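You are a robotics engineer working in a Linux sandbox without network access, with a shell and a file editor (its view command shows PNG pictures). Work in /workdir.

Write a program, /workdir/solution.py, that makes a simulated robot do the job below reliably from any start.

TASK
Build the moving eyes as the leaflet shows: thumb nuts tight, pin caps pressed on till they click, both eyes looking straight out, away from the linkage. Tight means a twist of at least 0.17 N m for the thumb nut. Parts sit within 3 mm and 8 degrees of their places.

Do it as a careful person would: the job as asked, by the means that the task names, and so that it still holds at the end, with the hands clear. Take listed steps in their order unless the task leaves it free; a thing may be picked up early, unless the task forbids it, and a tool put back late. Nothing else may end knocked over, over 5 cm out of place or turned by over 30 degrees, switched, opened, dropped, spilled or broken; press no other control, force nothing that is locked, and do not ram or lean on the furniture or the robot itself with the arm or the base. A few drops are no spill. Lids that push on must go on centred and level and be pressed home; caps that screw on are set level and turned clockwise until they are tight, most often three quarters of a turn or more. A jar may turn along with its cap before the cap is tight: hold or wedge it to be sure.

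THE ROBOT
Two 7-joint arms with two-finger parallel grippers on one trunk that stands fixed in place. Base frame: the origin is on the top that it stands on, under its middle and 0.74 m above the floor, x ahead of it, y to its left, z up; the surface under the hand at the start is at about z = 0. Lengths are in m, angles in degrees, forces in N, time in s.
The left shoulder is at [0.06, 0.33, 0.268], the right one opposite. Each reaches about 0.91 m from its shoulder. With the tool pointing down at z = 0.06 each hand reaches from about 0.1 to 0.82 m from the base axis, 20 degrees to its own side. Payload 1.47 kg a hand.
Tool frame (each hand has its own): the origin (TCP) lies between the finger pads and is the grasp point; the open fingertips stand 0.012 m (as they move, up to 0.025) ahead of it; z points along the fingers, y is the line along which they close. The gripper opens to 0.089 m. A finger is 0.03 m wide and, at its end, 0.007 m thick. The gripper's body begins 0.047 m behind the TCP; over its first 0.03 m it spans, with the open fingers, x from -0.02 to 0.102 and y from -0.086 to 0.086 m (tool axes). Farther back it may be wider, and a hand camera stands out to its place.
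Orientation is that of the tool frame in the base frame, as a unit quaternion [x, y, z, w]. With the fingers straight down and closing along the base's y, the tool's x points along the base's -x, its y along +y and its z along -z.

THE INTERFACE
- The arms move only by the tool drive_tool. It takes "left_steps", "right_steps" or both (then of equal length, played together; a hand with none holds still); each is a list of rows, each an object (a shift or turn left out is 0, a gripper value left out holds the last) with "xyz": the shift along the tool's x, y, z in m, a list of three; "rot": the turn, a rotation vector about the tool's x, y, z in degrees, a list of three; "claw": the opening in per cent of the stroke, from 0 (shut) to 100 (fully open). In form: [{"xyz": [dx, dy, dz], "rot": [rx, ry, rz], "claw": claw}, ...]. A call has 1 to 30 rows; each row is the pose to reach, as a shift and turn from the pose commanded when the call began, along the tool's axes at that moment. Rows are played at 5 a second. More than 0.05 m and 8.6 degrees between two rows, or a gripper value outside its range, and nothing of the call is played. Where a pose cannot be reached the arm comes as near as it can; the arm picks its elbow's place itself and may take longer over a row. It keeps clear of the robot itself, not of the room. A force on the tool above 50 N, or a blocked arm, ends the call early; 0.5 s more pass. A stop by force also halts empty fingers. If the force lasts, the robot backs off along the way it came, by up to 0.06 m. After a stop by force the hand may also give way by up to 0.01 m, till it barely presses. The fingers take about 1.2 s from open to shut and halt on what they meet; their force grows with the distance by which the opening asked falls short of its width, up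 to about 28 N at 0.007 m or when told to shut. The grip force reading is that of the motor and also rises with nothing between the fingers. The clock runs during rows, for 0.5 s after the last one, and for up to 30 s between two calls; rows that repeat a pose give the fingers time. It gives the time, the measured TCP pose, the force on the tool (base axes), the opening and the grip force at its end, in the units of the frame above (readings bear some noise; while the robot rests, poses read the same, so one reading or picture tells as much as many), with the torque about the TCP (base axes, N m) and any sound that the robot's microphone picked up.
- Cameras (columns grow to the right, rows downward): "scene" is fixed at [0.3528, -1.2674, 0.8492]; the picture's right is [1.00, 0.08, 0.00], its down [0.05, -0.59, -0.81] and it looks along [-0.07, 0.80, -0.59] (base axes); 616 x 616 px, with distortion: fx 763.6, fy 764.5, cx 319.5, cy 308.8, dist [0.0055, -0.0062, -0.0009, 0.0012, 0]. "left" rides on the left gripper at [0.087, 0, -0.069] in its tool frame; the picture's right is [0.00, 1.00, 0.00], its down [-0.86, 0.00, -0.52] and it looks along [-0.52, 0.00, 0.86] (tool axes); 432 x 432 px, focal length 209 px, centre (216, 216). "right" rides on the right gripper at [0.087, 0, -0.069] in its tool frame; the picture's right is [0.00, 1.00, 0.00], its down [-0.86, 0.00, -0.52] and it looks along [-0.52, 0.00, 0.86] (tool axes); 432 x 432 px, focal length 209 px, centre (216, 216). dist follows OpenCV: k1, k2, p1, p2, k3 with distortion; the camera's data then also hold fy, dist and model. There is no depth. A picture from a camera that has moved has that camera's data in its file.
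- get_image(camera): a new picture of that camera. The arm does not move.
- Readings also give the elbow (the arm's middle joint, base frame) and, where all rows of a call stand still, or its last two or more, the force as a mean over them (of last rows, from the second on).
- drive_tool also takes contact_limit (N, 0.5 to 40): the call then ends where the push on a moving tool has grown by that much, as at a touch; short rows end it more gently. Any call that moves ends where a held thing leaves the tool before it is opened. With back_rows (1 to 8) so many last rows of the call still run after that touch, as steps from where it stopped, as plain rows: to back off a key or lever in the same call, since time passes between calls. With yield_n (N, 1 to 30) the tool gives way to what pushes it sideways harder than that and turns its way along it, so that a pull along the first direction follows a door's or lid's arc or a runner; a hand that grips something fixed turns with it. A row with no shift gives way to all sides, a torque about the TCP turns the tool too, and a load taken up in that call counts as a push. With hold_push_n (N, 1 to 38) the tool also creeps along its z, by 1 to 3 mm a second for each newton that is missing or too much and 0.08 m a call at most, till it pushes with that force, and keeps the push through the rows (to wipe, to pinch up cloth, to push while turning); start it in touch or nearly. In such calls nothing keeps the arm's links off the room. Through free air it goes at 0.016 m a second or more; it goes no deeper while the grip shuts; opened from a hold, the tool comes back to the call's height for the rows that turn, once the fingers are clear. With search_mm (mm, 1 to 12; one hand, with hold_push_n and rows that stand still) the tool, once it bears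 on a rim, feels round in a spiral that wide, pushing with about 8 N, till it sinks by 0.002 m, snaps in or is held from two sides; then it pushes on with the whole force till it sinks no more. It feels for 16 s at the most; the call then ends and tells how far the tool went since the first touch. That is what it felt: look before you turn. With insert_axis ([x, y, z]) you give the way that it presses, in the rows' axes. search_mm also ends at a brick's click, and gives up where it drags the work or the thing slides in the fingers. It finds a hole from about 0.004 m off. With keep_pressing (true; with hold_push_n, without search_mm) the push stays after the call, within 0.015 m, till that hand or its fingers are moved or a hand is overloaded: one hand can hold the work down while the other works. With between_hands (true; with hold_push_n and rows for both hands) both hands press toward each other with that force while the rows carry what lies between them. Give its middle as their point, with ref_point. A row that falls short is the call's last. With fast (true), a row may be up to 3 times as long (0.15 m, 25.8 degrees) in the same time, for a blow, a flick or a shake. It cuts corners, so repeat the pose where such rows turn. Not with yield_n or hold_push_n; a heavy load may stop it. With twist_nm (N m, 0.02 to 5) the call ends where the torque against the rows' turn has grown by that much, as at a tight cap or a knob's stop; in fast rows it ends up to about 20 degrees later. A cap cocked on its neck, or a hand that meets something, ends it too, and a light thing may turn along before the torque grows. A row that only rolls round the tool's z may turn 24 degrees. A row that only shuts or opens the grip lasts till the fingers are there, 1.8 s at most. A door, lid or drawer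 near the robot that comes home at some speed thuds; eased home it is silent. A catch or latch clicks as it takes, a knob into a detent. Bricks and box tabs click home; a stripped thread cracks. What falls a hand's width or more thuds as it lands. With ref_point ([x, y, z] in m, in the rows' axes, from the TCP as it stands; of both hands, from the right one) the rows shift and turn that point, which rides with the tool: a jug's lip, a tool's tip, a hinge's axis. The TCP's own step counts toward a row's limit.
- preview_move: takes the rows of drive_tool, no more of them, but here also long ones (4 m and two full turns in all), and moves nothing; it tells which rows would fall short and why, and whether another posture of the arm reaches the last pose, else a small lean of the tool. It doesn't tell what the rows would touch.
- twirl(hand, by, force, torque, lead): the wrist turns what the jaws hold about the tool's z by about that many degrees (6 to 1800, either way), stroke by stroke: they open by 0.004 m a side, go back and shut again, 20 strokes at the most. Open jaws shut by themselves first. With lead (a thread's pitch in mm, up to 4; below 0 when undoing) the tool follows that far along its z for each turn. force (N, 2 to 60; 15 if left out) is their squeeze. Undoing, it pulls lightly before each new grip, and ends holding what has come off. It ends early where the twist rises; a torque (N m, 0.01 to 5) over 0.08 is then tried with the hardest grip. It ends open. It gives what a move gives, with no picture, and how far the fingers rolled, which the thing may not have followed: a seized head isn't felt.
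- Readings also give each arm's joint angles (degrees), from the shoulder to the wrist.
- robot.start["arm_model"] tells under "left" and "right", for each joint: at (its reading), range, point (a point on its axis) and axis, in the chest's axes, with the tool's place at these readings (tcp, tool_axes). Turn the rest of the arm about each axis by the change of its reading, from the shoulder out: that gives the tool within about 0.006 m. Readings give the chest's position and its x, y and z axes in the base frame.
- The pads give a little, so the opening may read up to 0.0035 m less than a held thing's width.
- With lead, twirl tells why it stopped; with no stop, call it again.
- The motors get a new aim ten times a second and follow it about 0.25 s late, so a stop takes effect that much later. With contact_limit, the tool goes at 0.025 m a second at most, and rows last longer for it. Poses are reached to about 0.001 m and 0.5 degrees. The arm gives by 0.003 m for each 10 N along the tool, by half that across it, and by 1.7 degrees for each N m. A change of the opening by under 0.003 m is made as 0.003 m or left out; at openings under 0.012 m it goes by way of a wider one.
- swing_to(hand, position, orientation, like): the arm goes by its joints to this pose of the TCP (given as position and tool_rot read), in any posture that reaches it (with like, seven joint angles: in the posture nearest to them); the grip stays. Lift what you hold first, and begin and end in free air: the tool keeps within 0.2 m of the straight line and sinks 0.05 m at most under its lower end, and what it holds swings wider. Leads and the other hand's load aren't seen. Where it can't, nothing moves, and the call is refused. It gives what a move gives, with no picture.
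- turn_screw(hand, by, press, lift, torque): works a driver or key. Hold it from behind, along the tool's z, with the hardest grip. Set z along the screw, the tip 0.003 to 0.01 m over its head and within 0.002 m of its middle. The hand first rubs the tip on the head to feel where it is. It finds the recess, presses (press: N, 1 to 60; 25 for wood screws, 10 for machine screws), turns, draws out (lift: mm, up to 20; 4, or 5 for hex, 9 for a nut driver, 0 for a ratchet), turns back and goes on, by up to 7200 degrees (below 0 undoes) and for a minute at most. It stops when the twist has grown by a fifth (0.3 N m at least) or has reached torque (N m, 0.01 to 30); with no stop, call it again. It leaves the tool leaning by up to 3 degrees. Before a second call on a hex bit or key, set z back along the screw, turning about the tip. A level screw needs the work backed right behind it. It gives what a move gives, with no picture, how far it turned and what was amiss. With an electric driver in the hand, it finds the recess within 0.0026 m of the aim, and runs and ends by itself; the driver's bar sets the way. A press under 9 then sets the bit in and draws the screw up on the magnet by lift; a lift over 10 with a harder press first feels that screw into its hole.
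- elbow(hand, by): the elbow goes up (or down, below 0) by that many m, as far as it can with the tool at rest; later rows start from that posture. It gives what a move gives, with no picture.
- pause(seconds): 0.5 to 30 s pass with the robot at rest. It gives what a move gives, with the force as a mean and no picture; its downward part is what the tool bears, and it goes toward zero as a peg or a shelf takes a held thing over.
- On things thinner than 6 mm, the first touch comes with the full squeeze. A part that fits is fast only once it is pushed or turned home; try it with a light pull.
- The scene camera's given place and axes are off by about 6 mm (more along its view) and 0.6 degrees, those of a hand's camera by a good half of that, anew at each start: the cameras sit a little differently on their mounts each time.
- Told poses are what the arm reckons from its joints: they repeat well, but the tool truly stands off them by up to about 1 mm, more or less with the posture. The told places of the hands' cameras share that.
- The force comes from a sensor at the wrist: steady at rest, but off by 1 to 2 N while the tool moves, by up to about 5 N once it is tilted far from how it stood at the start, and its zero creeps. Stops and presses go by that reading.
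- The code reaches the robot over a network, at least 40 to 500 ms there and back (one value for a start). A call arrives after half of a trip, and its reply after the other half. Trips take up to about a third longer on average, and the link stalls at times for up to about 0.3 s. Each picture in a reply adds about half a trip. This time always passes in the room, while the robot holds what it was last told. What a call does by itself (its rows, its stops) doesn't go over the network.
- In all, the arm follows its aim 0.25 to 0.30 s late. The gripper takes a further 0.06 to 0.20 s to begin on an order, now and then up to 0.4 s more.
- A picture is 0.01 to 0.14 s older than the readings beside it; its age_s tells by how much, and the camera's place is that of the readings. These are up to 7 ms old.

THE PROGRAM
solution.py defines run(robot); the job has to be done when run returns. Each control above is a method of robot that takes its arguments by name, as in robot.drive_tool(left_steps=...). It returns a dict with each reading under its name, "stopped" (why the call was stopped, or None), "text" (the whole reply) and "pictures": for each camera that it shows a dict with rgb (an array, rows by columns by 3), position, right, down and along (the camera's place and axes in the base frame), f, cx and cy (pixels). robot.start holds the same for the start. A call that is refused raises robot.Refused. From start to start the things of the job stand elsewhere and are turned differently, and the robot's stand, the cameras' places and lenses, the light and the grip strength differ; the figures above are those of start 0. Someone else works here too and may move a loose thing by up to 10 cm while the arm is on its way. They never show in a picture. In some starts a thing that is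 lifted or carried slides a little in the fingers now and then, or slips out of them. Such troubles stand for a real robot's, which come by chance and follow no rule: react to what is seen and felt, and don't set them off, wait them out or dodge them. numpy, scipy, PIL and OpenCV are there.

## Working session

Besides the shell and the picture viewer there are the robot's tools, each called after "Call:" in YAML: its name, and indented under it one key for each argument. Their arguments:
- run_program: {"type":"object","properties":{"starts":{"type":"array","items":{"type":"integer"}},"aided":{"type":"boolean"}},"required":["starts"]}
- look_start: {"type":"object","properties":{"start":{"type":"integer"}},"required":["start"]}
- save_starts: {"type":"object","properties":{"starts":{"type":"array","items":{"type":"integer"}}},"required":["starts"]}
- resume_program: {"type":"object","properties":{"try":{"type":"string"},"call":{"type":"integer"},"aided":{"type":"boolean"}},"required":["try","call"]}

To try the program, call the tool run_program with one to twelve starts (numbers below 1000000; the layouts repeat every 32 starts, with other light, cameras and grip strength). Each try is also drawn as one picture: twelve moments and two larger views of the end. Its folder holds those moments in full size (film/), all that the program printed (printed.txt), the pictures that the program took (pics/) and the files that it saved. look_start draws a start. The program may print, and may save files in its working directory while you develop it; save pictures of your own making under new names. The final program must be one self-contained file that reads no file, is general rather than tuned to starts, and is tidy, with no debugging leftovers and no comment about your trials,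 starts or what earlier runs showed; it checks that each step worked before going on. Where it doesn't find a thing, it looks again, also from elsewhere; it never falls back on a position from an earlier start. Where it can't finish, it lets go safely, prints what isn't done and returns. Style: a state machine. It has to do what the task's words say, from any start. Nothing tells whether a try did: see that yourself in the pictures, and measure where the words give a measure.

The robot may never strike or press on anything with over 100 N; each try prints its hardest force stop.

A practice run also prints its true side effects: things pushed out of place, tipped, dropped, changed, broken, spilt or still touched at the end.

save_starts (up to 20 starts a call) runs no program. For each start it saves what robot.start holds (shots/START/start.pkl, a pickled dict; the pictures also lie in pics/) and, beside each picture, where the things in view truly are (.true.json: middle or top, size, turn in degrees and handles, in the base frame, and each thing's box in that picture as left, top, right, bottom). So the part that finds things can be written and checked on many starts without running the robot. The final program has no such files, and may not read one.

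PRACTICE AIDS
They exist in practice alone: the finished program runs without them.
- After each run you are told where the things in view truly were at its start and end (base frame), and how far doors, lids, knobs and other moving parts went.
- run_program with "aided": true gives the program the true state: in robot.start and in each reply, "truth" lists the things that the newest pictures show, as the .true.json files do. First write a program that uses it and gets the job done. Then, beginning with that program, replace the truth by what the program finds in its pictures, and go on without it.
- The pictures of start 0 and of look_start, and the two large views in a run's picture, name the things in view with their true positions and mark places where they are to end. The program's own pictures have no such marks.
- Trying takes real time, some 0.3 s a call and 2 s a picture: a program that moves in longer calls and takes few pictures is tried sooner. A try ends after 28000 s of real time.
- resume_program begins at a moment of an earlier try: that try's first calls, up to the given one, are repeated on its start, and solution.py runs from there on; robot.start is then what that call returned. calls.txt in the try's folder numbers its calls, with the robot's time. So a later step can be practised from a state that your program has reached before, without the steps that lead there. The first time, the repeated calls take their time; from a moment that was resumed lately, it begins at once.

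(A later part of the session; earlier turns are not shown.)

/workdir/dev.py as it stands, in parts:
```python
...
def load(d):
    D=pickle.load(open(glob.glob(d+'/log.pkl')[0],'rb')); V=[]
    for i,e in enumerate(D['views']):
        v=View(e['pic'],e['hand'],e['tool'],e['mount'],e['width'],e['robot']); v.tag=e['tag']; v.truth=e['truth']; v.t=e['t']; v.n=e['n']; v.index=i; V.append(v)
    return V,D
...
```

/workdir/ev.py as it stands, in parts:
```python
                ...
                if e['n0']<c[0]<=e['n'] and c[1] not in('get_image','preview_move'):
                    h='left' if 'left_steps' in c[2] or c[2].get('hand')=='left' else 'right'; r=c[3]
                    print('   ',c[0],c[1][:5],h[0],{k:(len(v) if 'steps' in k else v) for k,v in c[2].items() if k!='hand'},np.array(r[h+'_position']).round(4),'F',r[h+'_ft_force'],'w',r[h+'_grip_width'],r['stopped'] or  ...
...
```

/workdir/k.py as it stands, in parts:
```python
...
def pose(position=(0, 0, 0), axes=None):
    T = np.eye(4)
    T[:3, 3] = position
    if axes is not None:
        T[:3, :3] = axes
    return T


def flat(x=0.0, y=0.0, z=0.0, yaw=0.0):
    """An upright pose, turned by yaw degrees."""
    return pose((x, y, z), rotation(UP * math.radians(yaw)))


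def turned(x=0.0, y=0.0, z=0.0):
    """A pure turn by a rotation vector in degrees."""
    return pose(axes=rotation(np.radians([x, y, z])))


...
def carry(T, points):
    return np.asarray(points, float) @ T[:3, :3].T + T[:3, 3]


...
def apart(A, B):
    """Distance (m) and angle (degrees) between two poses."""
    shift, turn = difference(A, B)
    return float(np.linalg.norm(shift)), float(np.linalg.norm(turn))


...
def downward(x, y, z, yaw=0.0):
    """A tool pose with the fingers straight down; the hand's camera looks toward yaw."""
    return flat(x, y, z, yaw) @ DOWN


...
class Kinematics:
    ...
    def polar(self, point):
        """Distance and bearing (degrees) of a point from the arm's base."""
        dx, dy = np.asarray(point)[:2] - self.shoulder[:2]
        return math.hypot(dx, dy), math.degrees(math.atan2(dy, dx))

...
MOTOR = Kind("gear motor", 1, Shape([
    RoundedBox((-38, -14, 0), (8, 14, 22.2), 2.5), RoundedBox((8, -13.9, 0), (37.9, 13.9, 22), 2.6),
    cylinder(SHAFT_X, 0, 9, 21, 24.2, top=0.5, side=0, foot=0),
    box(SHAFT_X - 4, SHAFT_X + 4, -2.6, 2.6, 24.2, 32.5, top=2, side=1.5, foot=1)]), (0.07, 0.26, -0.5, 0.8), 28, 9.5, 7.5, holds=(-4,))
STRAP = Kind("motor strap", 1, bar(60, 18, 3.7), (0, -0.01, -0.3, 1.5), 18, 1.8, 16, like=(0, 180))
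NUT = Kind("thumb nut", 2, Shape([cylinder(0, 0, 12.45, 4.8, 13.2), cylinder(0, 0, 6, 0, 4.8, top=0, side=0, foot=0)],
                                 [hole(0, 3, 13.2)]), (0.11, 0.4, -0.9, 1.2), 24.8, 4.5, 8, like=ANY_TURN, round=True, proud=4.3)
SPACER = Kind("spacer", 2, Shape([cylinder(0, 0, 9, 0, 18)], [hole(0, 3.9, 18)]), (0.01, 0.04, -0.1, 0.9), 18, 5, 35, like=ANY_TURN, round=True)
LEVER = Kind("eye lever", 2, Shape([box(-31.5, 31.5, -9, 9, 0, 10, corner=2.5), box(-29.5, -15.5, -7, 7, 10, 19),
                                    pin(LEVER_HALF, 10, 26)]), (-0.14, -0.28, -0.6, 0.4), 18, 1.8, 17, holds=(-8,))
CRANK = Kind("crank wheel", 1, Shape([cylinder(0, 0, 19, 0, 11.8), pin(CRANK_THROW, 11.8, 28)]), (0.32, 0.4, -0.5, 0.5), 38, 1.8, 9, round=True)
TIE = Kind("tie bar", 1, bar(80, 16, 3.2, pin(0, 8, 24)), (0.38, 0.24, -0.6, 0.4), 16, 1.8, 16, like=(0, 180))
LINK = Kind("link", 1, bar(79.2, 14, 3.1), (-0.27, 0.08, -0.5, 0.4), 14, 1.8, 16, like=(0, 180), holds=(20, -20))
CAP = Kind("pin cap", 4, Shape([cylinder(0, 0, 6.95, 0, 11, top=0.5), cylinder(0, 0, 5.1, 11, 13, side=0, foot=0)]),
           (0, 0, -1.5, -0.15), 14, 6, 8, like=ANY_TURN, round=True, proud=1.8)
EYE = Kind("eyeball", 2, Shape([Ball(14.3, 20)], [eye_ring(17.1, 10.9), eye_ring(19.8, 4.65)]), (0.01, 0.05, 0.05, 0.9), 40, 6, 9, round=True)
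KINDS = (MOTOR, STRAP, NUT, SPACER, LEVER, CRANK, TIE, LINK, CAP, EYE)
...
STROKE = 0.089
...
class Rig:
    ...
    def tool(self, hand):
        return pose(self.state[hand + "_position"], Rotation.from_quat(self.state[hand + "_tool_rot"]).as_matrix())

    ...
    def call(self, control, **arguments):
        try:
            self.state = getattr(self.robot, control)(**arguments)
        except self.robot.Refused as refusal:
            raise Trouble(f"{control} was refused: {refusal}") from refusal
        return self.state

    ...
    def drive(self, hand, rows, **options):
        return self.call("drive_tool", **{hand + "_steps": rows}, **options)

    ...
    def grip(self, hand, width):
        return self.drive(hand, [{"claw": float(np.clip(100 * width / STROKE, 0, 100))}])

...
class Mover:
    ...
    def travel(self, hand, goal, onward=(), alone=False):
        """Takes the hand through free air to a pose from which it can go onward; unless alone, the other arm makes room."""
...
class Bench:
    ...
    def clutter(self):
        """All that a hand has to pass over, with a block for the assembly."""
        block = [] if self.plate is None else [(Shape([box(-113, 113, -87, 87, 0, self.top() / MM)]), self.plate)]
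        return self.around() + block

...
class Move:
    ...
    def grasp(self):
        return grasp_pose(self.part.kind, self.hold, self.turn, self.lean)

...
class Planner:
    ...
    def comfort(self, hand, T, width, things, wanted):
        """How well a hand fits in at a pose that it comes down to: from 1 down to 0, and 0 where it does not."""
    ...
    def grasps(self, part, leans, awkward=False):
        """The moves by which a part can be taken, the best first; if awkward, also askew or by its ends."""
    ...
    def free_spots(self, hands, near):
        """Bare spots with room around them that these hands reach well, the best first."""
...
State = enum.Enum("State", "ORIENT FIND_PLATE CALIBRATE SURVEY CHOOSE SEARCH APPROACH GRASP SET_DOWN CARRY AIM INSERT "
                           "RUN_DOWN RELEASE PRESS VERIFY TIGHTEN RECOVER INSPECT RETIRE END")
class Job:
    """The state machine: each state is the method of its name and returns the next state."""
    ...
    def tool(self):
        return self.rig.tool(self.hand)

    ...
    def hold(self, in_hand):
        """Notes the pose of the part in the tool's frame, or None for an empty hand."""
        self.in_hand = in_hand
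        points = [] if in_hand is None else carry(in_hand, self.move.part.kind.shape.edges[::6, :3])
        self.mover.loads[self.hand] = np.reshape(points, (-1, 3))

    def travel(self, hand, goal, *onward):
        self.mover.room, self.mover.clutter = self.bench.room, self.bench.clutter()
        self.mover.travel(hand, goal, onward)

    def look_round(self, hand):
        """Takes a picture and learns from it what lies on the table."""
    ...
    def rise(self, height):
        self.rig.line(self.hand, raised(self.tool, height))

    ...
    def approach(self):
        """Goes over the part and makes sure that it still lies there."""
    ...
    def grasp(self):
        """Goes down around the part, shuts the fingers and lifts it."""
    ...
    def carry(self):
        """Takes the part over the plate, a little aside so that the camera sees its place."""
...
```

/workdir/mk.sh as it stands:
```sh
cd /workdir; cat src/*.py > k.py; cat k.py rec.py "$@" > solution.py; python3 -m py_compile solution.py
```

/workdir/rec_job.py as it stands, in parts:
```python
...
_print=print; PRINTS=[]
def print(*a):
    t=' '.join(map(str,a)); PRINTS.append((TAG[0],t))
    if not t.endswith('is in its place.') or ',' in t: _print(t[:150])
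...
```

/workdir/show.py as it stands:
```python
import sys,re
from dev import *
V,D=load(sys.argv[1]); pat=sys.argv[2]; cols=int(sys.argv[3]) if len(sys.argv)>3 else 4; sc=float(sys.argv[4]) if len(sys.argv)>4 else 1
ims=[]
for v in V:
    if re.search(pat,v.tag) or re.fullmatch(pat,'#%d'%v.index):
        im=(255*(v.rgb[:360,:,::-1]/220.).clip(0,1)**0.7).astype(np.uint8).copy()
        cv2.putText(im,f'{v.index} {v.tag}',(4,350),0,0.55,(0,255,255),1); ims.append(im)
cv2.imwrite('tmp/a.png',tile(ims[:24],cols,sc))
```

View /workdir/tmp/a.png

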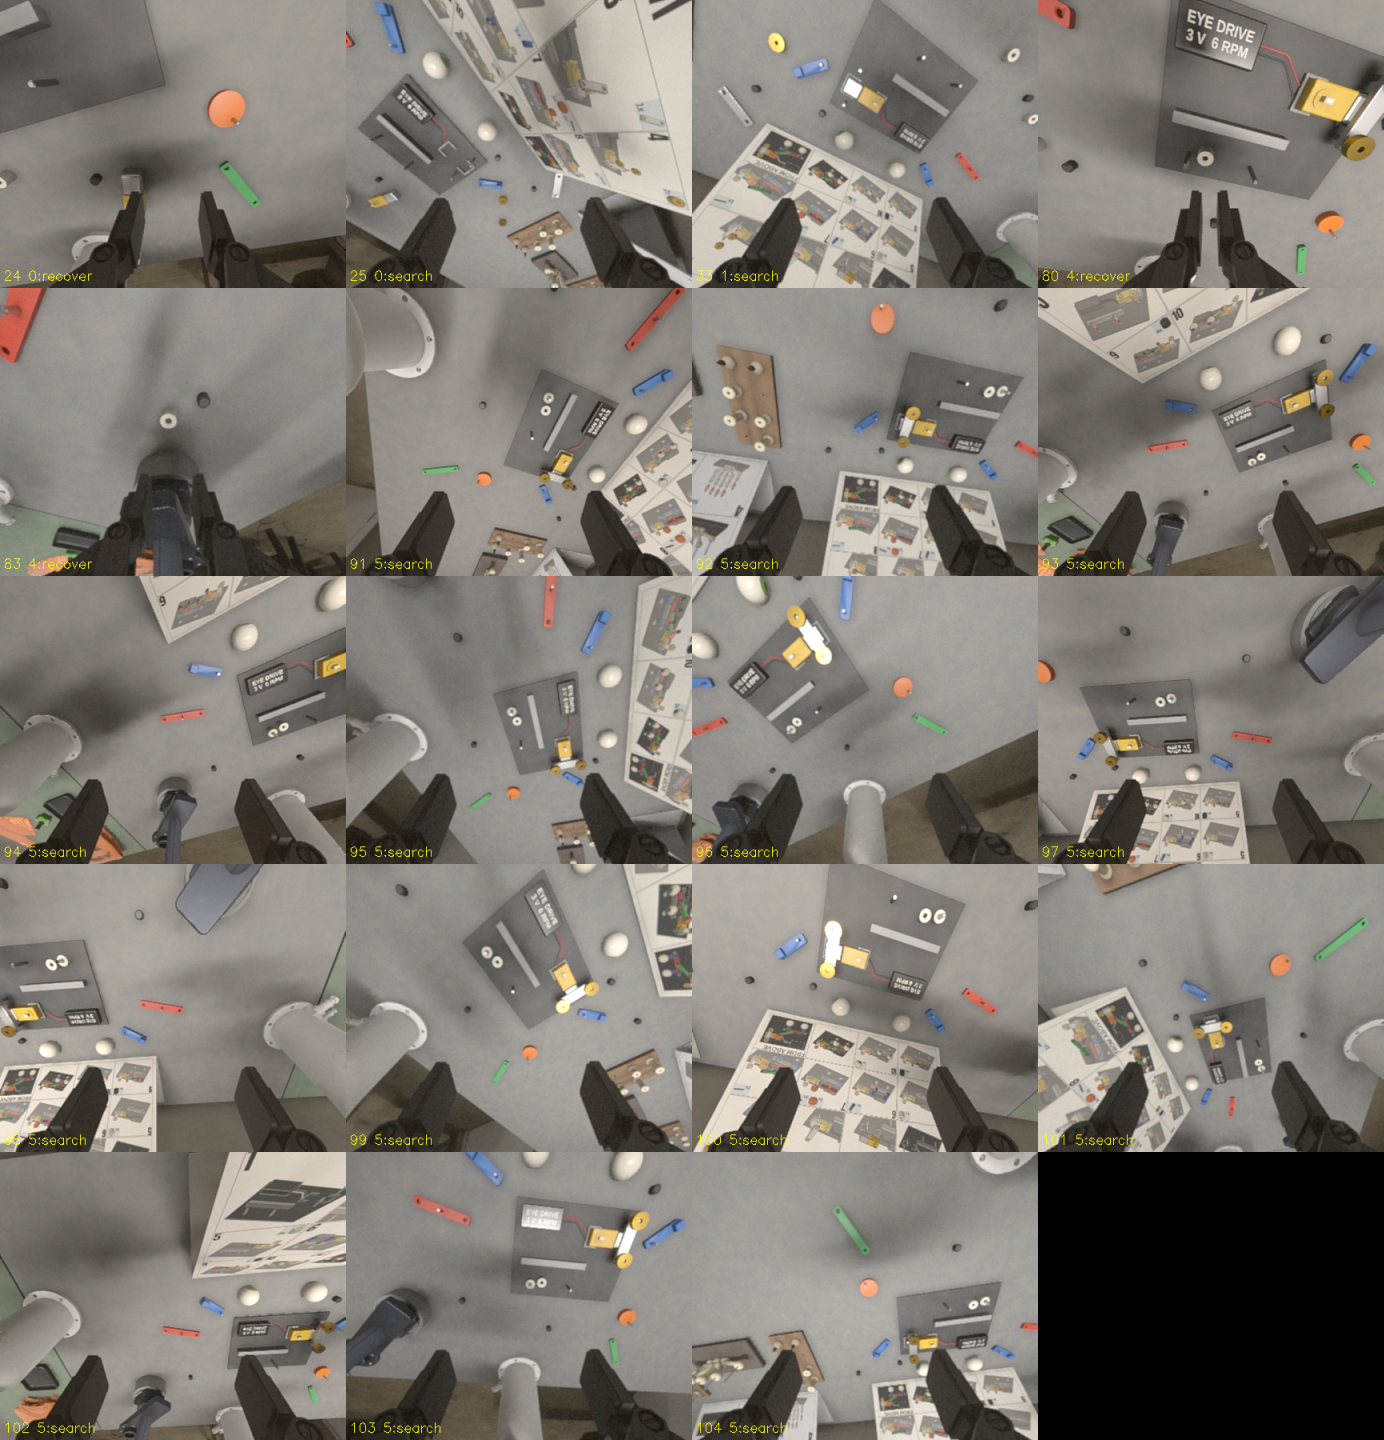

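```bash
cd /workdir && cat mkexp.py; cat x1.py | head -60; cat fake.py; cat d11.py; python3 - <<'E'
import pickle
D=pickle.load(open('runs/021_start17/log.pkl','rb'))
print(D['views'][80]['truth'][0]); print(D['views'][80]['truth'][3]); print(list(D['calls'][330][3].keys())); print(D['calls'][330][3]['text'][:1500])
E
```

```text
import sys,pickle
from k import *
run,step=sys.argv[1],int(sys.argv[2])
D=pickle.load(open('runs/'+run+'/log.pkl','rb'))
e=[e for e in D['events'] if e['tag']==f'{step}:aim'][0]; s=e['snap']; st=STEPS[step]
b=Bench.__new__(Bench); b.fitted={k:Part(None,T) for k,T in s['fitted'].items()}
seat=s['plate']@b.seat(st)@turned(z=s['move']['seat_turn'])
head=f"\nSEAT=np.array({flat(*seat[:3,3],yaw_of(seat)).tolist()})\nINH=np.array({s['in_hand'].tolist()})\nH={s['move']['hand']!r}\nST=STEPS[{step}]\nSTART={ {k:D['start'][k] for k in ('arm_model','chest position','chest axes')}!r}\nPL=np.array({s['plate'].tolist()})\nMNT=np.array({s['mounts'][s['move']['hand']].tolist()})\n"
open('solution.py','w').write(open('k.py').read()+head.replace('array(','np.array(').replace('np.np.','np.')+open(sys.argv[3]).read())
print('resume at',e['n'])
def run(robot):
    robot.start={**robot.start,**START}
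    rig=Rig(robot); kind=ST.kind; rig.mounts[H]=MNT
    tool=lambda: rig.tool(H)
    plate=PL; rel=inverse(PL)@SEAT; inh=INH
    def lower(goal,limit,pace):
        pace=max(pace,apart(tool(),goal)[0]/25)
        return rig.drive(H,rig.rows(H,between(tool(),goal,pace)+[goal]),contact_limit=limit)['stopped']
    for name in STRATS:
      for x,y,w in OFFS:
        seat=plate@rel; goal0=flat(*seat[:3,3],yaw_of(seat))@inverse(inh)
        rig.line(H,raised(goal0,(kind.entry+6)*MM))
        o=robot.get_image(camera=H); v=rig.view_of(H,o['pictures'][H]); tr=[t for t in o['truth'] if kind.name in t['name']]
        tr=min(tr,key=lambda t:np.linalg.norm(np.array(t['centre'])-seat[:3,3]))
        plate,_=fit([v],PLATE,plate,spread(3,3,0.7,0.15,0.15,2),[(kind.shape,tool()@inh)])
        seat=plate@rel; goal=flat(*seat[:3,3],yaw_of(seat))@flat(x*MM,y*MM,0,w)@inverse(inh)
        rig.line(H,raised(goal,(kind.entry+2)*MM)); t0=rig.state['t']; ax=(-tool()[2,:3]).tolist(); note=''
        if lower(raised(goal,(kind.entry-3.5)*MM),3,0.7*MM):
            if name[0]=='S':
                r=rig.drive(H,[{}]*5,hold_push_n=float(name[1:]),search_mm=2,insert_axis=ax); note=(r['stopped'] or '')[28:60]
            if name[0]=='W':
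                a=np.arange(1,27)*2*np.pi/6.5; rad=np.linspace(0.4,1.5,26)*MM
                rows=[{'xyz':[q*math.cos(b),q*math.sin(b),0]} for q,b in zip(rad,a)]+[{}]*4
                r=rig.drive(H,rows,hold_push_n=float(name[1:])); note=(r['stopped'] or '')[28:60]
            if name[0]=='Y':
                r=rig.drive(H,[{}]*15,hold_push_n=float(name[1:]),yield_n=1); note=(r['stopped'] or '')[28:60]
        else: note='free'
        d=difference(goal0@inh,tool()@inh)
        print(f"{name} {x},{y},{w} tilt_before {tr['tilt']} -> {np.round(d[0]*1e3,1)} rot {np.round(d[1],1)} F{rig.force(H)} {rig.state['t']-t0:.0f}s {note}")
        rig.line(H,raised(tool(),(kind.entry+6)*MM-d[0][2]),step=0.004)
STRATS=['S5','W4','Y7']
OFFS=[(0,0,0),(1,0,0),(-1,0.5,0),(0,-1,0),(0.5,0.5,1)]
from dev import *
class Fake:
    class Refused(Exception): pass
    def __init__(s,start): s.start=start
    def preview_move(s,**k): return {'text':'ok'}
def rig_at(D,n=None):
    r=Rig(Fake(D['start']))
    for c in D['calls']:
        if n is not None and c[0]>n: break
        if 'left_position' in c[3]: r.state=c[3]
    return r
from d7 import *
for i in range(12):
    b,mv,pl=setup(i); out=[]; t0=time.time()
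    for st in STEPS:
        m=pl.choose(st)
        if not m or m.score<0.25 or m.skew: out.append((st.name,m and (m.hand,m.lean,m.skew,m.hold,round(float(m.score),2),m.part.pose[:2,3].round(2).tolist(),m.spot is not None and m.spot[:2,3].round(2).tolist()) or [p.pose[:2,3].round(3).tolist() for p in b.loose if p.kind is st.kind]))
        b.fitted[st.name]=Part(st.kind,b.seat(st))
        if m: b.loose.remove(m.part)
    print(SURVEYS[i][-7:],round(time.time()-t0),*out,sep='\n   ')
{'name': 'eye drive plate', 'centre': [0.349, -0.146, 0.024], 'size': [0.225, 0.173, 0.047], 'yaw': -46.0, 'tilt': 0, 'foot_top_z': [0.0, 0.047]}
{'name': 'eyeball', 'centre': [0.485, -0.085, 0.017], 'size': [0.04, 0.04, 0.034], 'yaw': 10.0, 'tilt': 0, 'foot_top_z': [0.0, 0.034]}
['stopped', 'text', 't', 'left_position', 'left_tool_rot', 'left_ft_force', 'left_mean force', 'left_torque', 'left_grip_width', 'left_gripper_force', 'left_joint angles', 'left_elbow', 'right_position', 'right_tool_rot', 'right_ft_force', 'right_mean force', 'right_torque', 'right_grip_width', 'right_gripper_force', 'right_joint angles', 'right_elbow', "left joints allow a turn about the tool's z of", 'chest position', 'chest axes', 'stopped in row 13 (left hand)', 'truth']
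t: 881.2
left_position: [0.2807, -0.1453, 0.0984]
left_tool_rot: [0.872, 0.49, -0.001, -0.003]
left_ft_force: [0.5, 0.7, 0.3]
left_mean force: [1.21, 0.35, -0.08]
left_torque: [-0.1, 0.08, -0.02]
left_grip_width: 0.0102
left_gripper_force: 0.0
left_joint angles: [39.0, 22.1, 28.0, 113.7, -13.8, 47.7, 133.4]
left_elbow: [0.1638, 0.214, 0.5219]
right_position: [0.1366, -0.6103, 0.5204]
right_tool_rot: [0.794, -0.607, -0.001, 0.001]
right_ft_force: [-0.2, -0.1, -0.1]
right_mean force: [-0.19, 0.01, -0.02]
right_torque: [0.0, 0.01, 0.0]
right_grip_width: 0.0378
right_gripper_force: 0.0
right_joint angles: [-56.5, -23.9, -10.9, 89.3, -5.1, 114.1, 6.3]
right_elbow: [0.012, -0.2759, 0.5572]
left joints allow a turn about the tool's z of: [340.0, -50.0]
chest position: [0.0, -0.0002, 0.268]
chest axes: [[1.0, 0.0, 0.0], [0.0, 1.0, 0.0], [0.0, 0.0, 1.0]]
stopped in row 13 (left hand): the held thing left the tool; the commanded pose is now the measured one
```

```bash
cd /workdir && cat > e9.py <<'E'

# ---- drop experiment
import random as _random
def _exp(self):
    rng=_random.Random(int(self.rig.tool('left')[0,3]*1e5)); rb=self.rig.robot
    TN={'gear motor':MOTOR,'motor strap':STRAP,'thumb nut':NUT,'white spacer':SPACER,'blue eye lever':LEVER,'orange crank wheel':CRANK,'red tie bar':TIE,'green link':LINK,'pin cap':CAP,'eyeball':EYE}
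    mode=rng.choice([0,0,1]) if MODE is None else MODE
    parts=sorted(self.bench.loose,key=lambda p:-KINDS.index(p.kind) if p.kind is not EYE else 5)
    for i,part in enumerate(parts):
      try:
        if part not in self.bench.loose:
            c=[p for p in self.bench.loose if p.kind is part.kind and apart(p.pose,part.pose)[0]<0.02]
            if not c: continue
            part=c[0]
        g=self.planner.grasps(part,(0,))
        if not g or g[0].score<0.3: continue
        self.move=g[0]
        if self.approach() is not State.GRASP: continue
        self.grasp(); h=self.hand; kind=part.kind
        onplate=rng.random()<0.45
        spots=self.planner.free_spots([h],self.tool[:3,3])
        target=carry(self.bench.plate,(rng.uniform(-.09,.09),rng.uniform(-.07,.07),0)) if onplate else rng.choice(spots[:4])
        z=rng.choice([0.095,0.105,0.125]); v=rng.choice([0.044,0.02]); lean=rng.choice([0,0,0,25]) if not mode else rng.choice([30,45,-30])
        r,b=self.rig.arms[h].polar(target); a=math.radians(rng.uniform(0,360)); d=np.array([math.cos(a),math.sin(a),0])
        T=downward(*target[:2],z+0.02*bool(lean),b+180+rng.uniform(-60,60))@(turned(y=lean) if rng.random()<0.7 else turned(x=lean))
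        TAG[0]='go'; self.travel(h,pose(-d*v*3.5)@T,pose(d*v*2.5)@T)
        rows=self.rig.rows(h,[pose(d*v*(k-2.5))@T for k in range(6)]); rows+=[dict(rows[-1]),dict(rows[-1])]
        for r_ in rows[1:]: r_['claw']=100*(kind.width+15)/89
        self.rig.drive(h,rows); self.hold(None); self.rig.call('pause',seconds=1.5)
        self.rig.grip(h,STROKE)
        got=None
        for k,roll in enumerate((110,200,290)):
            TAG[0]=f'drop{i}:{kind.name}:{k}'
            c=target if got is None else np.array(got['centre'])
            for back in (0,0.05,0.1):
                r,b=self.rig.arms[h].polar(c)
                U=flat(*c[:2],0,b)@flat(-back*(1 if r>0.45 else -1))@downward(0,0,0.13,roll)
                if self.planner.comfort(h,U,STROKE,self.bench.clutter(),0.02)>0.1:
                    try: self.travel(h,U)
                    except NoWay: continue
                    self.look_round(h)
                    old=[p.pose[:2,3] for p in parts[i+1:] if p.kind is kind]
                    cand=[t for t in rb.truth if TN.get(t['name']) is kind]
                    got=min(cand,key=lambda t:np.linalg.norm(np.array(t['centre'][:2])-c[:2]),default=None)
                    break
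        _print(kind.name[-6:],'P' if onplate else 'T',z,v,lean,got and (round(1e3*np.linalg.norm(np.array(got['centre'][:2])-target[:2])),got['tilt'],round(1e3*got['foot_top_z'][0])))
      except Trouble as t:
        _print('trouble',str(t)[:50])
        if self.in_hand is not None: self.rig.grip(self.hand,STROKE); self.hold(None)
        self.rise(max(0,0.14-self.tool[2,3]))
    return State.END
Job.choose=_exp
MODE=0
E
sh mk.sh e9.py
```

```text
(no output)
```

Call:
run_program:
  starts: [12,4,9,11]
  aided: true

```text
start 12: the program ran to its end; ended at 605 s after 400 calls; force stops 0; side effects: none; picture: runs/023_start12/film.png
truly, at the start (base frame, m): eye drive plate middle [0.35, -0.144, 0.024], turned -45.0 degrees; white spacer middle [0.288, 0.029, 0.009], turned 9.0 degrees; blue eye lever middle [0.353, 0.194, 0.013], turned 66.0 degrees; eyeball middle [0.209, 0.016, 0.017], turned -10.0 degrees; white spacer middle [0.089, 0.069, 0.009], turned 91.0 degrees; blue eye lever middle [0.171, 0.129, 0.013], turned 1.0 degrees; eyeball middle [0.447, -0.045, 0.017], turned -102.0 degrees; gear motor middle [0.187, -0.256, 0.017], turned 5.0 degrees; motor strap middle [0.411, -0.309, 0.004], turned -162.0 degrees; orange crank wheel middle [0.519, -0.421, 0.014], turned 143.0 degrees; red tie bar middle [0.11, -0.138, 0.012], turned 125.0 degrees; green link middle [0.59, -0.242, 0.004], turned 162.0 degrees; thumb nut middle [0.375, -0.382, 0.007], turned -147.0 degrees; thumb nut middle [0.53, -0.128, 0.007], turned 87.0 degrees; pin cap middle [0.209, -0.171, 0.007], turned -162.0 degrees; pin cap middle [0.196, -0.076, 0.007], turned 171.0 degrees
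truly, at the end (base frame, m): eye drive plate middle [0.35, -0.144, 0.024], turned -45.0 degrees; white spacer middle [0.432, -0.375, 0.008], turned 43.0 degrees; blue eye lever middle [0.353, 0.194, 0.013], turned 66.0 degrees; eyeball middle [0.209, 0.015, 0.017], turned -12.0 degrees; white spacer middle [0.422, -0.15, 0.017], turned 128.0 degrees; blue eye lever middle [0.165, 0.122, 0.009], turned 25.0 degrees; eyeball middle [0.201, 0.174, 0.018], turned 73.0 degrees; gear motor middle [0.187, -0.256, 0.017], turned 5.0 degrees; motor strap middle [0.393, -0.526, 0.004], turned -161.0 degrees; orange crank wheel middle [0.519, -0.421, 0.014], turned 143.0 degrees; red tie bar middle [0.386, -0.2, 0.025], turned 76.0 degrees; green link middle [0.59, -0.237, 0.004], turned 147.0 degrees; thumb nut middle [0.373, -0.427, 0.013], turned -165.0 degrees; thumb nut middle [0.53, -0.128, 0.007], turned 86.0 degrees; pin cap middle [0.155, -0.19, 0.007], turned -84.0 degrees; pin cap middle [0.113, -0.049, 0.007], turned 23.0 degrees
trouble the left hand has no way to [-0.109 -0.166  0.095]
trouble the left hand has no way to [ 0.207 -0.257  0.105]
trouble the left hand has no way to [ 0.075 -0.246  0.125]
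trouble the right hand has no way to [ 0.546 -0.461  0.105
ie bar P 0.105 0.02 0 (37, 4, 9)
trouble the right hand has no way to [0.297 0.321 0.105]
spacer P 0.095 0.02 25 (22, 90, 6)
spacer P 0.095 0.02 0 (51, 90, 6)
trouble the left hand has no way to [ 0.421 -0.31   0.095]
mb nut T 0.125 0.02 0 (64, 90, -5)
 strap T 0.125 0.02 0 (31, 0, 0)
trouble the left hand has no way to [ 0.183 -0.256  0.034]
yeball T 0.125 0.02 0 (75, 144, -8)
trouble the left hand has no way to [-0.016 -0.061  0.125]
Not done: motor, strap, first nut, second nut, first spacer, second spacer, first lever, second lever, crank, tie bar, link, first lever's cap, second
real 545s robot 605s calls 400 pics 67

start 4: the program ran to its end; ended at 331 s after 203 calls; force stops 0; side effects: none; picture: runs/023_start4/film.png
truly, at the start (base frame, m): eye drive plate middle [0.346, 0.251, 0.024], turned -90.0 degrees; white spacer middle [0.186, 0.347, 0.009], turned -69.0 degrees; blue eye lever middle [0.416, 0.501, 0.013], turned 45.0 degrees; eyeball middle [0.489, 0.475, 0.017], turned -96.0 degrees; white spacer middle [0.51, 0.538, 0.009], turned -121.0 degrees; blue eye lever middle [0.271, 0.409, 0.013], turned -25.0 degrees; eyeball middle [0.487, 0.635, 0.017], turned -41.0 degrees; gear motor middle [0.163, 0.178, 0.017], turned -43.0 degrees; motor strap middle [0.219, 0.03, 0.004], turned 152.0 degrees; orange crank wheel middle [0.49, 0.191, 0.014], turned 159.0 degrees; red tie bar middle [0.263, 0.533, 0.012], turned 56.0 degrees; green link middle [0.541, -0.052, 0.004], turned -9.0 degrees; thumb nut middle [0.358, 0.019, 0.007], turned -92.0 degrees; thumb nut middle [0.405, -0.045, 0.007], turned 112.0 degrees; pin cap middle [0.348, 0.412, 0.007],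 turned 178.0 degrees; pin cap middle [0.55, 0.531, 0.007], turned 154.0 degrees
truly, at the end (base frame, m): eye drive plate middle [0.346, 0.251, 0.024], turned -90.0 degrees; white spacer middle [0.186, 0.347, 0.009], turned -69.0 degrees; blue eye lever middle [0.416, 0.501, 0.013], turned 45.0 degrees; eyeball middle [0.489, 0.475, 0.017], turned -96.0 degrees; white spacer middle [0.51, 0.538, 0.009], turned -121.0 degrees; blue eye lever middle [0.271, 0.409, 0.013], turned -25.0 degrees; eyeball middle [0.487, 0.635, 0.017], turned -41.0 degrees; gear motor middle [0.135, -0.016, 0.017], turned 94.0 degrees; motor strap middle [0.219, 0.03, 0.004], turned 152.0 degrees; orange crank wheel middle [0.136, 0.133, 0.019], turned -106.0 degrees; red tie bar middle [0.263, 0.533, 0.012], turned 56.0 degrees; green link middle [0.541, -0.052, 0.004], turned -9.0 degrees; thumb nut middle [0.358, 0.019, 0.007], turned -92.0 degrees; thumb nut middle [0.405, -0.045, 0.007], turned 112.0 degrees; pin cap middle [0.457, 0.647, 0.007], turned 115.0 degrees; pin cap middle [0.55, 0.531, 0.007], turned 154.0 degrees
in cap T 0.095 0.044 25 None
in cap P 0.105 0.02 0 (318, 0, 0)
trouble the left hand has no way to [0.549 0.529 0.031]
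trouble the left hand has no way to [ 0.284 -0.003  0.031]
trouble the left hand has no way to [ 0.52  -0.05   0.027]
trouble the left hand has no way to [0.263 0.533 0.027]
 wheel T 0.125 0.02 25 (165, 90, -8)
trouble the left hand has no way to [0.41  0.495 0.027]
trouble the left hand has no way to [0.51  0.537 0.03 ]
trouble the left hand has no way to [0.358 0.019 0.03 ]
trouble the left hand has no way to [0.219 0.031 0.027]
 motor T 0.095 0.02 0 (42, 0, 0)
trouble the left hand has no way to [0.487 0.634 0.03 ]
trouble the left hand has no way to [0.489 0.474 0.03 ]
Not done: motor, strap, first nut, second nut, first spacer, second spacer, first lever, second lever, crank, tie bar, link, first lever's cap, second
real 280s robot 331s calls 203 pics 37

start 9: the program ran to its end; ended at 520 s after 343 calls; force stops 0; side effects: none; picture: runs/023_start9/film.png
truly, at the start (base frame, m): eye drive plate middle [0.35, -0.144, 0.024], turned -45.0 degrees; white spacer middle [0.183, -0.003, 0.009], turned -75.0 degrees; blue eye lever middle [0.09, 0.163, 0.013], turned 136.0 degrees; eyeball middle [0.264, 0.021, 0.017], turned -82.0 degrees; white spacer middle [0.12, -0.178, 0.009], turned 171.0 degrees; blue eye lever middle [0.074, -0.084, 0.013], turned 31.0 degrees; eyeball middle [0.286, 0.107, 0.017], turned 43.0 degrees; gear motor middle [0.509, -0.111, 0.017], turned 105.0 degrees; motor strap middle [0.601, -0.226, 0.004], turned -175.0 degrees; orange crank wheel middle [0.346, -0.431, 0.014], turned -86.0 degrees; red tie bar middle [0.196, 0.089, 0.012], turned -34.0 degrees; green link middle [0.466, -0.292, 0.004], turned -43.0 degrees; thumb nut middle [0.243, -0.368, 0.007], turned 109.0 degrees; thumb nut middle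 [0.223, -0.222, 0.007], turned 32.0 degrees; pin cap middle [0.231, 0.197, 0.007], turned -115.0 degrees; pin cap middle [0.093, 0.068, 0.007], turned -177.0 degrees
truly, at the end (base frame, m): eye drive plate middle [0.35, -0.144, 0.024], turned -45.0 degrees; white spacer middle [0.183, -0.003, 0.009], turned -81.0 degrees; blue eye lever middle [0.084, 0.169, 0.013], turned 134.0 degrees; eyeball middle [0.264, 0.021, 0.017], turned -82.0 degrees; white spacer middle [0.12, -0.178, 0.009], turned 171.0 degrees; blue eye lever middle [0.074, -0.084, 0.013], turned 31.0 degrees; eyeball middle [0.286, 0.107, 0.017], turned 43.0 degrees; gear motor middle [0.0, -0.138, 0.017], turned 142.0 degrees; motor strap middle [0.328, -0.167, 0.026], turned -153.0 degrees; orange crank wheel middle [0.337, -0.364, 0.014], turned -85.0 degrees; red tie bar middle [0.42, -0.156, 0.021], turned 67.0 degrees; green link middle [0.533, -0.2, 0.004], turned 44.0 degrees; thumb nut middle [0.243, -0.368, 0.007], turned 109.0 degrees; thumb nut middle [0.209, -0.214, 0.013], turned 60.0 degrees; pin cap middle [0.231, 0.197, 0.007], turned -107.0 degrees; pin cap middle [0.09, 0.068, 0.007], turned 172.0 degrees
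trouble the right hand has no way to [0.27  0.201 0.125]
trouble the left hand has no way to [ 0.155 -0.24   0.125]
in cap T 0.105 0.02 0 (719, 0, 0)
trouble the right hand has no way to [0.183 0.34  0.125]
link P 0.105 0.044 0 (110, 180, 0)
ie bar P 0.125 0.02 0 (34, 0, 9)
trouble the crank wheel is not between the fingers
trouble the right hand has no way to [-0.018  0.197  0.125
trouble the left hand has no way to [ 0.01  -0.141  0.125]
trouble the left hand has no way to [ 0.119 -0.178  0.03 ]
trouble the left hand has no way to [ 0.048 -0.225  0.125]
 strap P 0.125 0.044 0 (79, 20, 9)
 motor T 0.125 0.044 0 None
trouble the left hand has no way to [0.286 0.108 0.03 ]
trouble the left hand has no way to [0.264 0.021 0.03 ]
Not done: motor, strap, first nut, second nut, first spacer, second spacer, first lever, second lever, crank, tie bar, link, first lever's cap, second
real 464s robot 520s calls 343 pics 58

start 11: the program ran to its end; ended at 147 s after 105 calls; force stops 0; side effects: none; picture: runs/023_start11/film.png
truly, at the start (base frame, m): eye drive plate middle [0.35, -0.144, 0.024], turned -45.0 degrees; blue eye lever middle [0.214, 0.006, 0.013], turned -97.0 degrees; eyeball middle [0.27, 0.069, 0.017], turned 146.0 degrees; white spacer middle [0.318, 0.027, 0.009], turned 147.0 degrees; blue eye lever middle [0.445, -0.047, 0.013], turned 101.0 degrees; eyeball middle [0.116, -0.072, 0.017], turned -110.0 degrees; gear motor middle [0.52, -0.307, 0.017], turned -58.0 degrees; motor strap middle [0.43, -0.491, 0.004], turned 5.0 degrees; orange crank wheel middle [0.669, -0.233, 0.014], turned -16.0 degrees; red tie bar middle [0.178, 0.092, 0.012], turned 35.0 degrees; green link middle [0.552, -0.173, 0.004], turned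 19.0 degrees; thumb nut middle [0.273, -0.272, 0.007], turned 69.0 degrees; thumb nut middle [0.379, -0.333, 0.007], turned -99.0 degrees; pin cap middle [0.513, -0.098, 0.007], turned -106.0 degrees; pin cap middle [0.502, -0.143, 0.007], turned -135.0 degrees; pin cap middle [0.483, -0.238, 0.007], turned 69.0 degrees
truly, at the end (base frame, m): eye drive plate middle [0.35, -0.144, 0.024], turned -45.0 degrees; white spacer middle [0.078, 0.072, 0.009], turned -151.0 degrees; blue eye lever middle [0.214, 0.006, 0.013], turned -97.0 degrees; eyeball middle [0.27, 0.069, 0.017], turned 146.0 degrees; white spacer middle [0.318, 0.027, 0.009], turned 147.0 degrees; blue eye lever middle [0.445, -0.047, 0.013], turned 101.0 degrees; eyeball middle [0.116, -0.072, 0.017], turned -110.0 degrees; gear motor middle [0.52, -0.307, 0.017], turned -58.0 degrees; motor strap middle [0.43, -0.491, 0.004], turned 5.0 degrees; orange crank wheel middle [0.669, -0.233, 0.014], turned -16.0 degrees; red tie bar middle [0.178, 0.092, 0.012], turned 35.0 degrees; green link middle [0.552, -0.173, 0.004], turned 19.0 degrees; thumb nut middle [0.273, -0.272, 0.007], turned 69.0 degrees; thumb nut middle [0.379, -0.333, 0.007], turned -99.0 degrees; pin cap middle [0.212, -0.308, 0.007], turned 106.0 degrees; pin cap middle [0.502, -0.143, 0.007], turned -135.0 degrees
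 the robot's body); the commanded pose is no
motor, recover: the left hand did not get there: stopped in row 1 (left hand): the arm was blocked (hand on the robot's body); the commanded pose is n
motor, recover: the left hand did not get there: stopped in row 1 (left hand): the arm was blocked (hand on the robot's body); the commanded pose is n
motor, recover: the left hand did not get there: stopped in row 1 (left hand): the arm was blocked (hand on the robot's body); the commanded pose is n
motor, recover: the left hand did not get there: stopped in row 1 (left hand): the arm was blocked (hand on the robot's body); the commanded pose is n
motor, recover: the left hand did not get there: stopped in row 1 (left hand): the arm was blocked (hand on the robot's body); the commanded pose is n
motor, recover: the left hand did not get there: stopped in row 1 (left hand): the arm was blocked (arm near the other arm); the commanded pose is now
motor, recover: the left hand did not get there: stopped in row 1 (left hand): the arm was blocked (hand on the robot's body); the commanded pose is n
motor, recover: the left hand did not get there: stopped in row 1 (left hand): the arm was blocked (hand on the robot's body); the commanded pose is n
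motor, recover: the left hand did not get there: stopped in row 1 (left hand): the arm was blocked (hand on the robot's body); the commanded pose is n
motor, recover: the left hand did not get there: stopped in row 1 (left hand): the arm was blocked (hand on the robot's body); the commanded pose is n
motor, recover: the left hand did not get there: stopped in row 1 (left hand): the arm was blocked (hand on the robot's body); the commanded pose is n
motor, recover: the left hand did not get there: stopped in row 1 (left hand): the arm was blocked (hand on the robot's body); the commanded pose is n
motor, recover: the left hand did not get there: stopped in row 1 (left hand): the arm was blocked (hand on the robot's body); the commanded pose is n
motor, recover: the left hand did not get there: stopped in row 1 (left hand): the arm was blocked (hand on the robot's body); the commanded pose is n
motor, recover: the left hand did not get there: stopped in row 1 (left hand): the arm was blocked (hand on the robot's body); the commanded pose is n
Not done: motor, strap, first nut, second nut, first spacer, second spacer, first lever, second lever, crank, tie bar, link, first lever's cap, second
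real 134s robot 147s calls 105 pics 24
```

```bash
cd /workdir && python3 - <<'E'
from fake import *
for r in ('023_start4','023_start11'):
    D=pickle.load(open('runs/'+r+'/log.pkl','rb')); print(r)
    cs=[c for c in D['calls']]
    n=0
    for c in cs[-(125 if '4' in r else 32):]:
        if c[1]=='preview_move': 
            n+=1
            if n<6: print(c[0],'preview',c[4],c[3]['text'][:330].replace('\n',' '))
        elif 'left_position' in c[3] and c[1]!='get_image':
            h='left' if 'left_steps' in c[2] or c[2].get('hand')=='left' else 'right'
            if '11' in r and c[0]>93: break
            if '4' in r and c[0]>125: break
            print(c[0],c[1][:5],h[0],c[4],c[3][h+'_position'],np.round(c[3][h+'_joint angles']),(c[3]['stopped'] or '')[:90])
E
```

```text
023_start4
79 drive l 0:survey [0.4319, 0.115, 0.2915] [  19.  -10.   10.  117.    2.   73. -137.] 
81 preview 0:approach every row is in reach
82 drive l 0:approach [0.3469, 0.4114, 0.1052] [  -8.  -22.   -9.  161.   -4.   42. -126.] 
83 drive l 0:approach [0.3471, 0.4114, 0.1051] [  -8.  -22.   -9.  161.   -4.   42. -126.] 
85 drive l 0:grasp [0.3478, 0.4126, 0.0568] [  -8.  -12.   -9.  163.   -5.   29. -125.] 
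86 drive l 0:grasp [0.348, 0.4126, 0.0307] [  -6.   -6.  -10.  164.   -2.   22. -127.] 
88 drive l 0:grasp [0.348, 0.4126, 0.0308] [  -6.   -6.  -10.  164.   -2.   22. -127.] 
89 drive l 0:grasp [0.3483, 0.4125, 0.0609] [  -7.  -13.  -10.  163.   -4.   30. -126.] 
90 preview go every row is in reach
91 drive l go [0.3718, 0.5188, 0.1151] [-21. -19. -11. 165.  33.  14. -58.] 
92 drive l go [0.3181, 0.7782, 0.1153] [-31.  15. -37. 125.  50.  41. -99.] 
93 pause r go [0.3191, -0.4793, 0.2896] [ -20.  -36.   -8.  138.   -5.   78. -130.] 
94 drive l go [0.3182, 0.778, 0.1153] [-31.  15. -37. 125.  50.  41. -99.] 
95 elbow l drop0:pin cap:0 [0.3181, 0.778, 0.1153] [-31.  15. -37. 125.  50.  41. -99.] 
96 elbow l drop0:pin cap:0 [0.3181, 0.778, 0.1153] [-31.  15. -37. 125.  50.  41. -99.] 
97 elbow l drop0:pin cap:1 [0.3182, 0.778, 0.1153] [-31.  15. -37. 125.  50.  41. -99.] 
98 elbow l drop0:pin cap:1 [0.3182, 0.778, 0.1153] [-31.  15. -37. 125.  50.  41. -99.] 
99 elbow l drop0:pin cap:2 [0.3181, 0.778, 0.1153] [-31.  15. -37. 125.  50.  41. -99.] 
100 elbow l drop0:pin cap:2 [0.3182, 0.778, 0.1153] [-31.  15. -37. 125.  50.  41. -99.] 
101 preview 0:approach every row is in reach
102 drive r 0:approach [0.3474, 0.0266, 0.1431] [-14.  10.  66. 127. -13.  50. 103.] 
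103 drive r 0:approach [0.2615, 0.1013, 0.1065] [ 11.  19.  56. 125. -21.  46. 148.] 
104 elbow r 0:approach [0.2619, 0.1008, 0.1064] [ 19.  16.  47. 125. -16.  45. 144.] 
105 drive r 0:approach [0.2617, 0.1009, 0.1064] [ 19.  16.  47. 125. -16.  45. 144.] 
107 drive r 0:grasp [0.2612, 0.1034, 0.0562] [ 24.  23.  42. 126. -24.  39. 150.] 
108 drive r 0:grasp [0.2611, 0.1031, 0.0313] [ 26.  26.  38. 126. -28.  36. 152.] 
110 drive r 0:grasp [0.2611, 0.1031, 0.0315] [ 26.  26.  38. 126. -28.  36. 152.] 
111 drive r 0:grasp [0.2609, 0.1029, 0.0617] [ 24.  22.  42. 126. -23.  40. 149.] 
112 preview go every row is in reach
113 drive r go [0.4461, 0.2542, 0.1163] [ 43.  60.  29.  49. -23.  76.  19.] 
114 drive r go [0.4487, 0.2628, 0.1038] [ 47.  65.  27.  41. -25.  79.  15.] 
115 drive r go [0.3299, 0.2627, 0.1054] [ 45.  46.  30.  76. -24.  64.  29.] 
116 pause r go [0.3301, 0.2626, 0.1054] [ 45.  46.  30.  76. -24.  64.  29.] 
117 drive r go [0.3301, 0.2626, 0.1053] [ 45.  46.  30.  76. -24.  64.  29.] 
118 preview drop1:pin cap:0 every row is in reach
119 drive r drop1:pin cap:0 [0.3805, 0.2622, 0.1293] [ 50.  49.  20.  64. -16.  70.  78.] 
121 elbow l 0:approach [0.3182, 0.778, 0.1153] [-31.  15. -37. 125.  50.  41. -99.] 
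122 drive l 0:approach [0.3176, 0.7777, 0.1398] [-30.  12. -38. 125.  45.  43. -94.] 
123 elbow l 0:approach [0.3176, 0.7777, 0.1397] [-30.  12. -38. 125.  45.  43. -94.] 
124 drive l 0:approach [0.3176, 0.7776, 0.1408] [-30.  12. -38. 125.  45.  43. -94.] 
125 elbow l 0:approach [0.3176, 0.7776, 0.1407] [-30.  12. -38. 125.  45.  43. -94.] 
023_start11
74 drive l 0:approach [0.5005, -0.0913, 0.13] [ 46.  32.  -3.  89.   2.  59. -82.] 
75 drive l 0:approach [0.5122, -0.0981, 0.1062] [ 44.  36.  -1.  86.   0.  57. -91.] 
76 drive l 0:approach [0.5121, -0.098, 0.1061] [ 44.  36.  -1.  86.   0.  57. -91.] 
78 drive l 0:grasp [0.5132, -0.0978, 0.0558] [ 44.  41.  -0.  88.   0.  52. -91.] 
79 drive l 0:grasp [0.5134, -0.0975, 0.0316] [ 45.  43.  -2.  88.   2.  48. -92.] 
81 drive l 0:grasp [0.5133, -0.0974, 0.0316] [ 45.  43.  -2.  88.   2.  48. -92.] 
82 drive l 0:grasp [0.5132, -0.0973, 0.0612] [ 44.  40.  -2.  88.   1.  52. -92.] 
83 preview go every row is in reach
84 drive l go [0.1628, -0.0788, 0.1055] [ 60.   2.  16. 137.  -1.  42.  14.] 
85 drive l go [0.1824, -0.2539, 0.1032] [66. 33. 14. 94. -9. 55. 21.] stopped in row 6 (left hand): the arm was blocked (arm near the robot's body); the command
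86 pause r go [0.3548, -0.2792, 0.2887] [-10. -37.  15. 138.   9.  78.  60.] 
87 drive l go [0.1855, -0.2529, 0.1044] [66. 32. 14. 94. -9. 55. 21.] 
88 preview drop0:pin cap:0 every row is in reach
89 drive r drop0:pin cap:0 [0.3548, -0.2793, 0.2888] [-10. -37.  15. 138.   9.  78.  60.] stopped in row 1 (left hand): the arm was blocked (hand on the robot's body); the commande
90 drive l drop0:pin cap:0 [0.1855, -0.2531, 0.1049] [66. 32. 14. 94. -9. 54. 21.] stopped in row 1 (left hand): the arm was blocked (hand on the robot's body); the commande
91 drive l 0:recover [0.1855, -0.253, 0.1047] [66. 32. 14. 94. -9. 55. 21.] stopped in row 1 (left hand): the arm was blocked (hand on the robot's body); the commande
92 drive l 0:recover [0.1855, -0.2532, 0.105] [66. 32. 14. 94. -9. 55. 21.] stopped in row 1 (left hand): the arm was blocked (hand on the robot's body); the commande
93 drive l 0:recover [0.1855, -0.2532, 0.105] [66. 32. 14. 94. -9. 55. 21.] stopped in row 1 (left hand): the arm was blocked (hand on the robot's body); the commande
```

```bash
cd /workdir && python3 show.py runs/023_start12 'drop' 5 0.75 && cp tmp/a.png tmp/b.png && python3 show.py runs/023_start9 'drop' 5 0.75
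```

```text
(no output)
```

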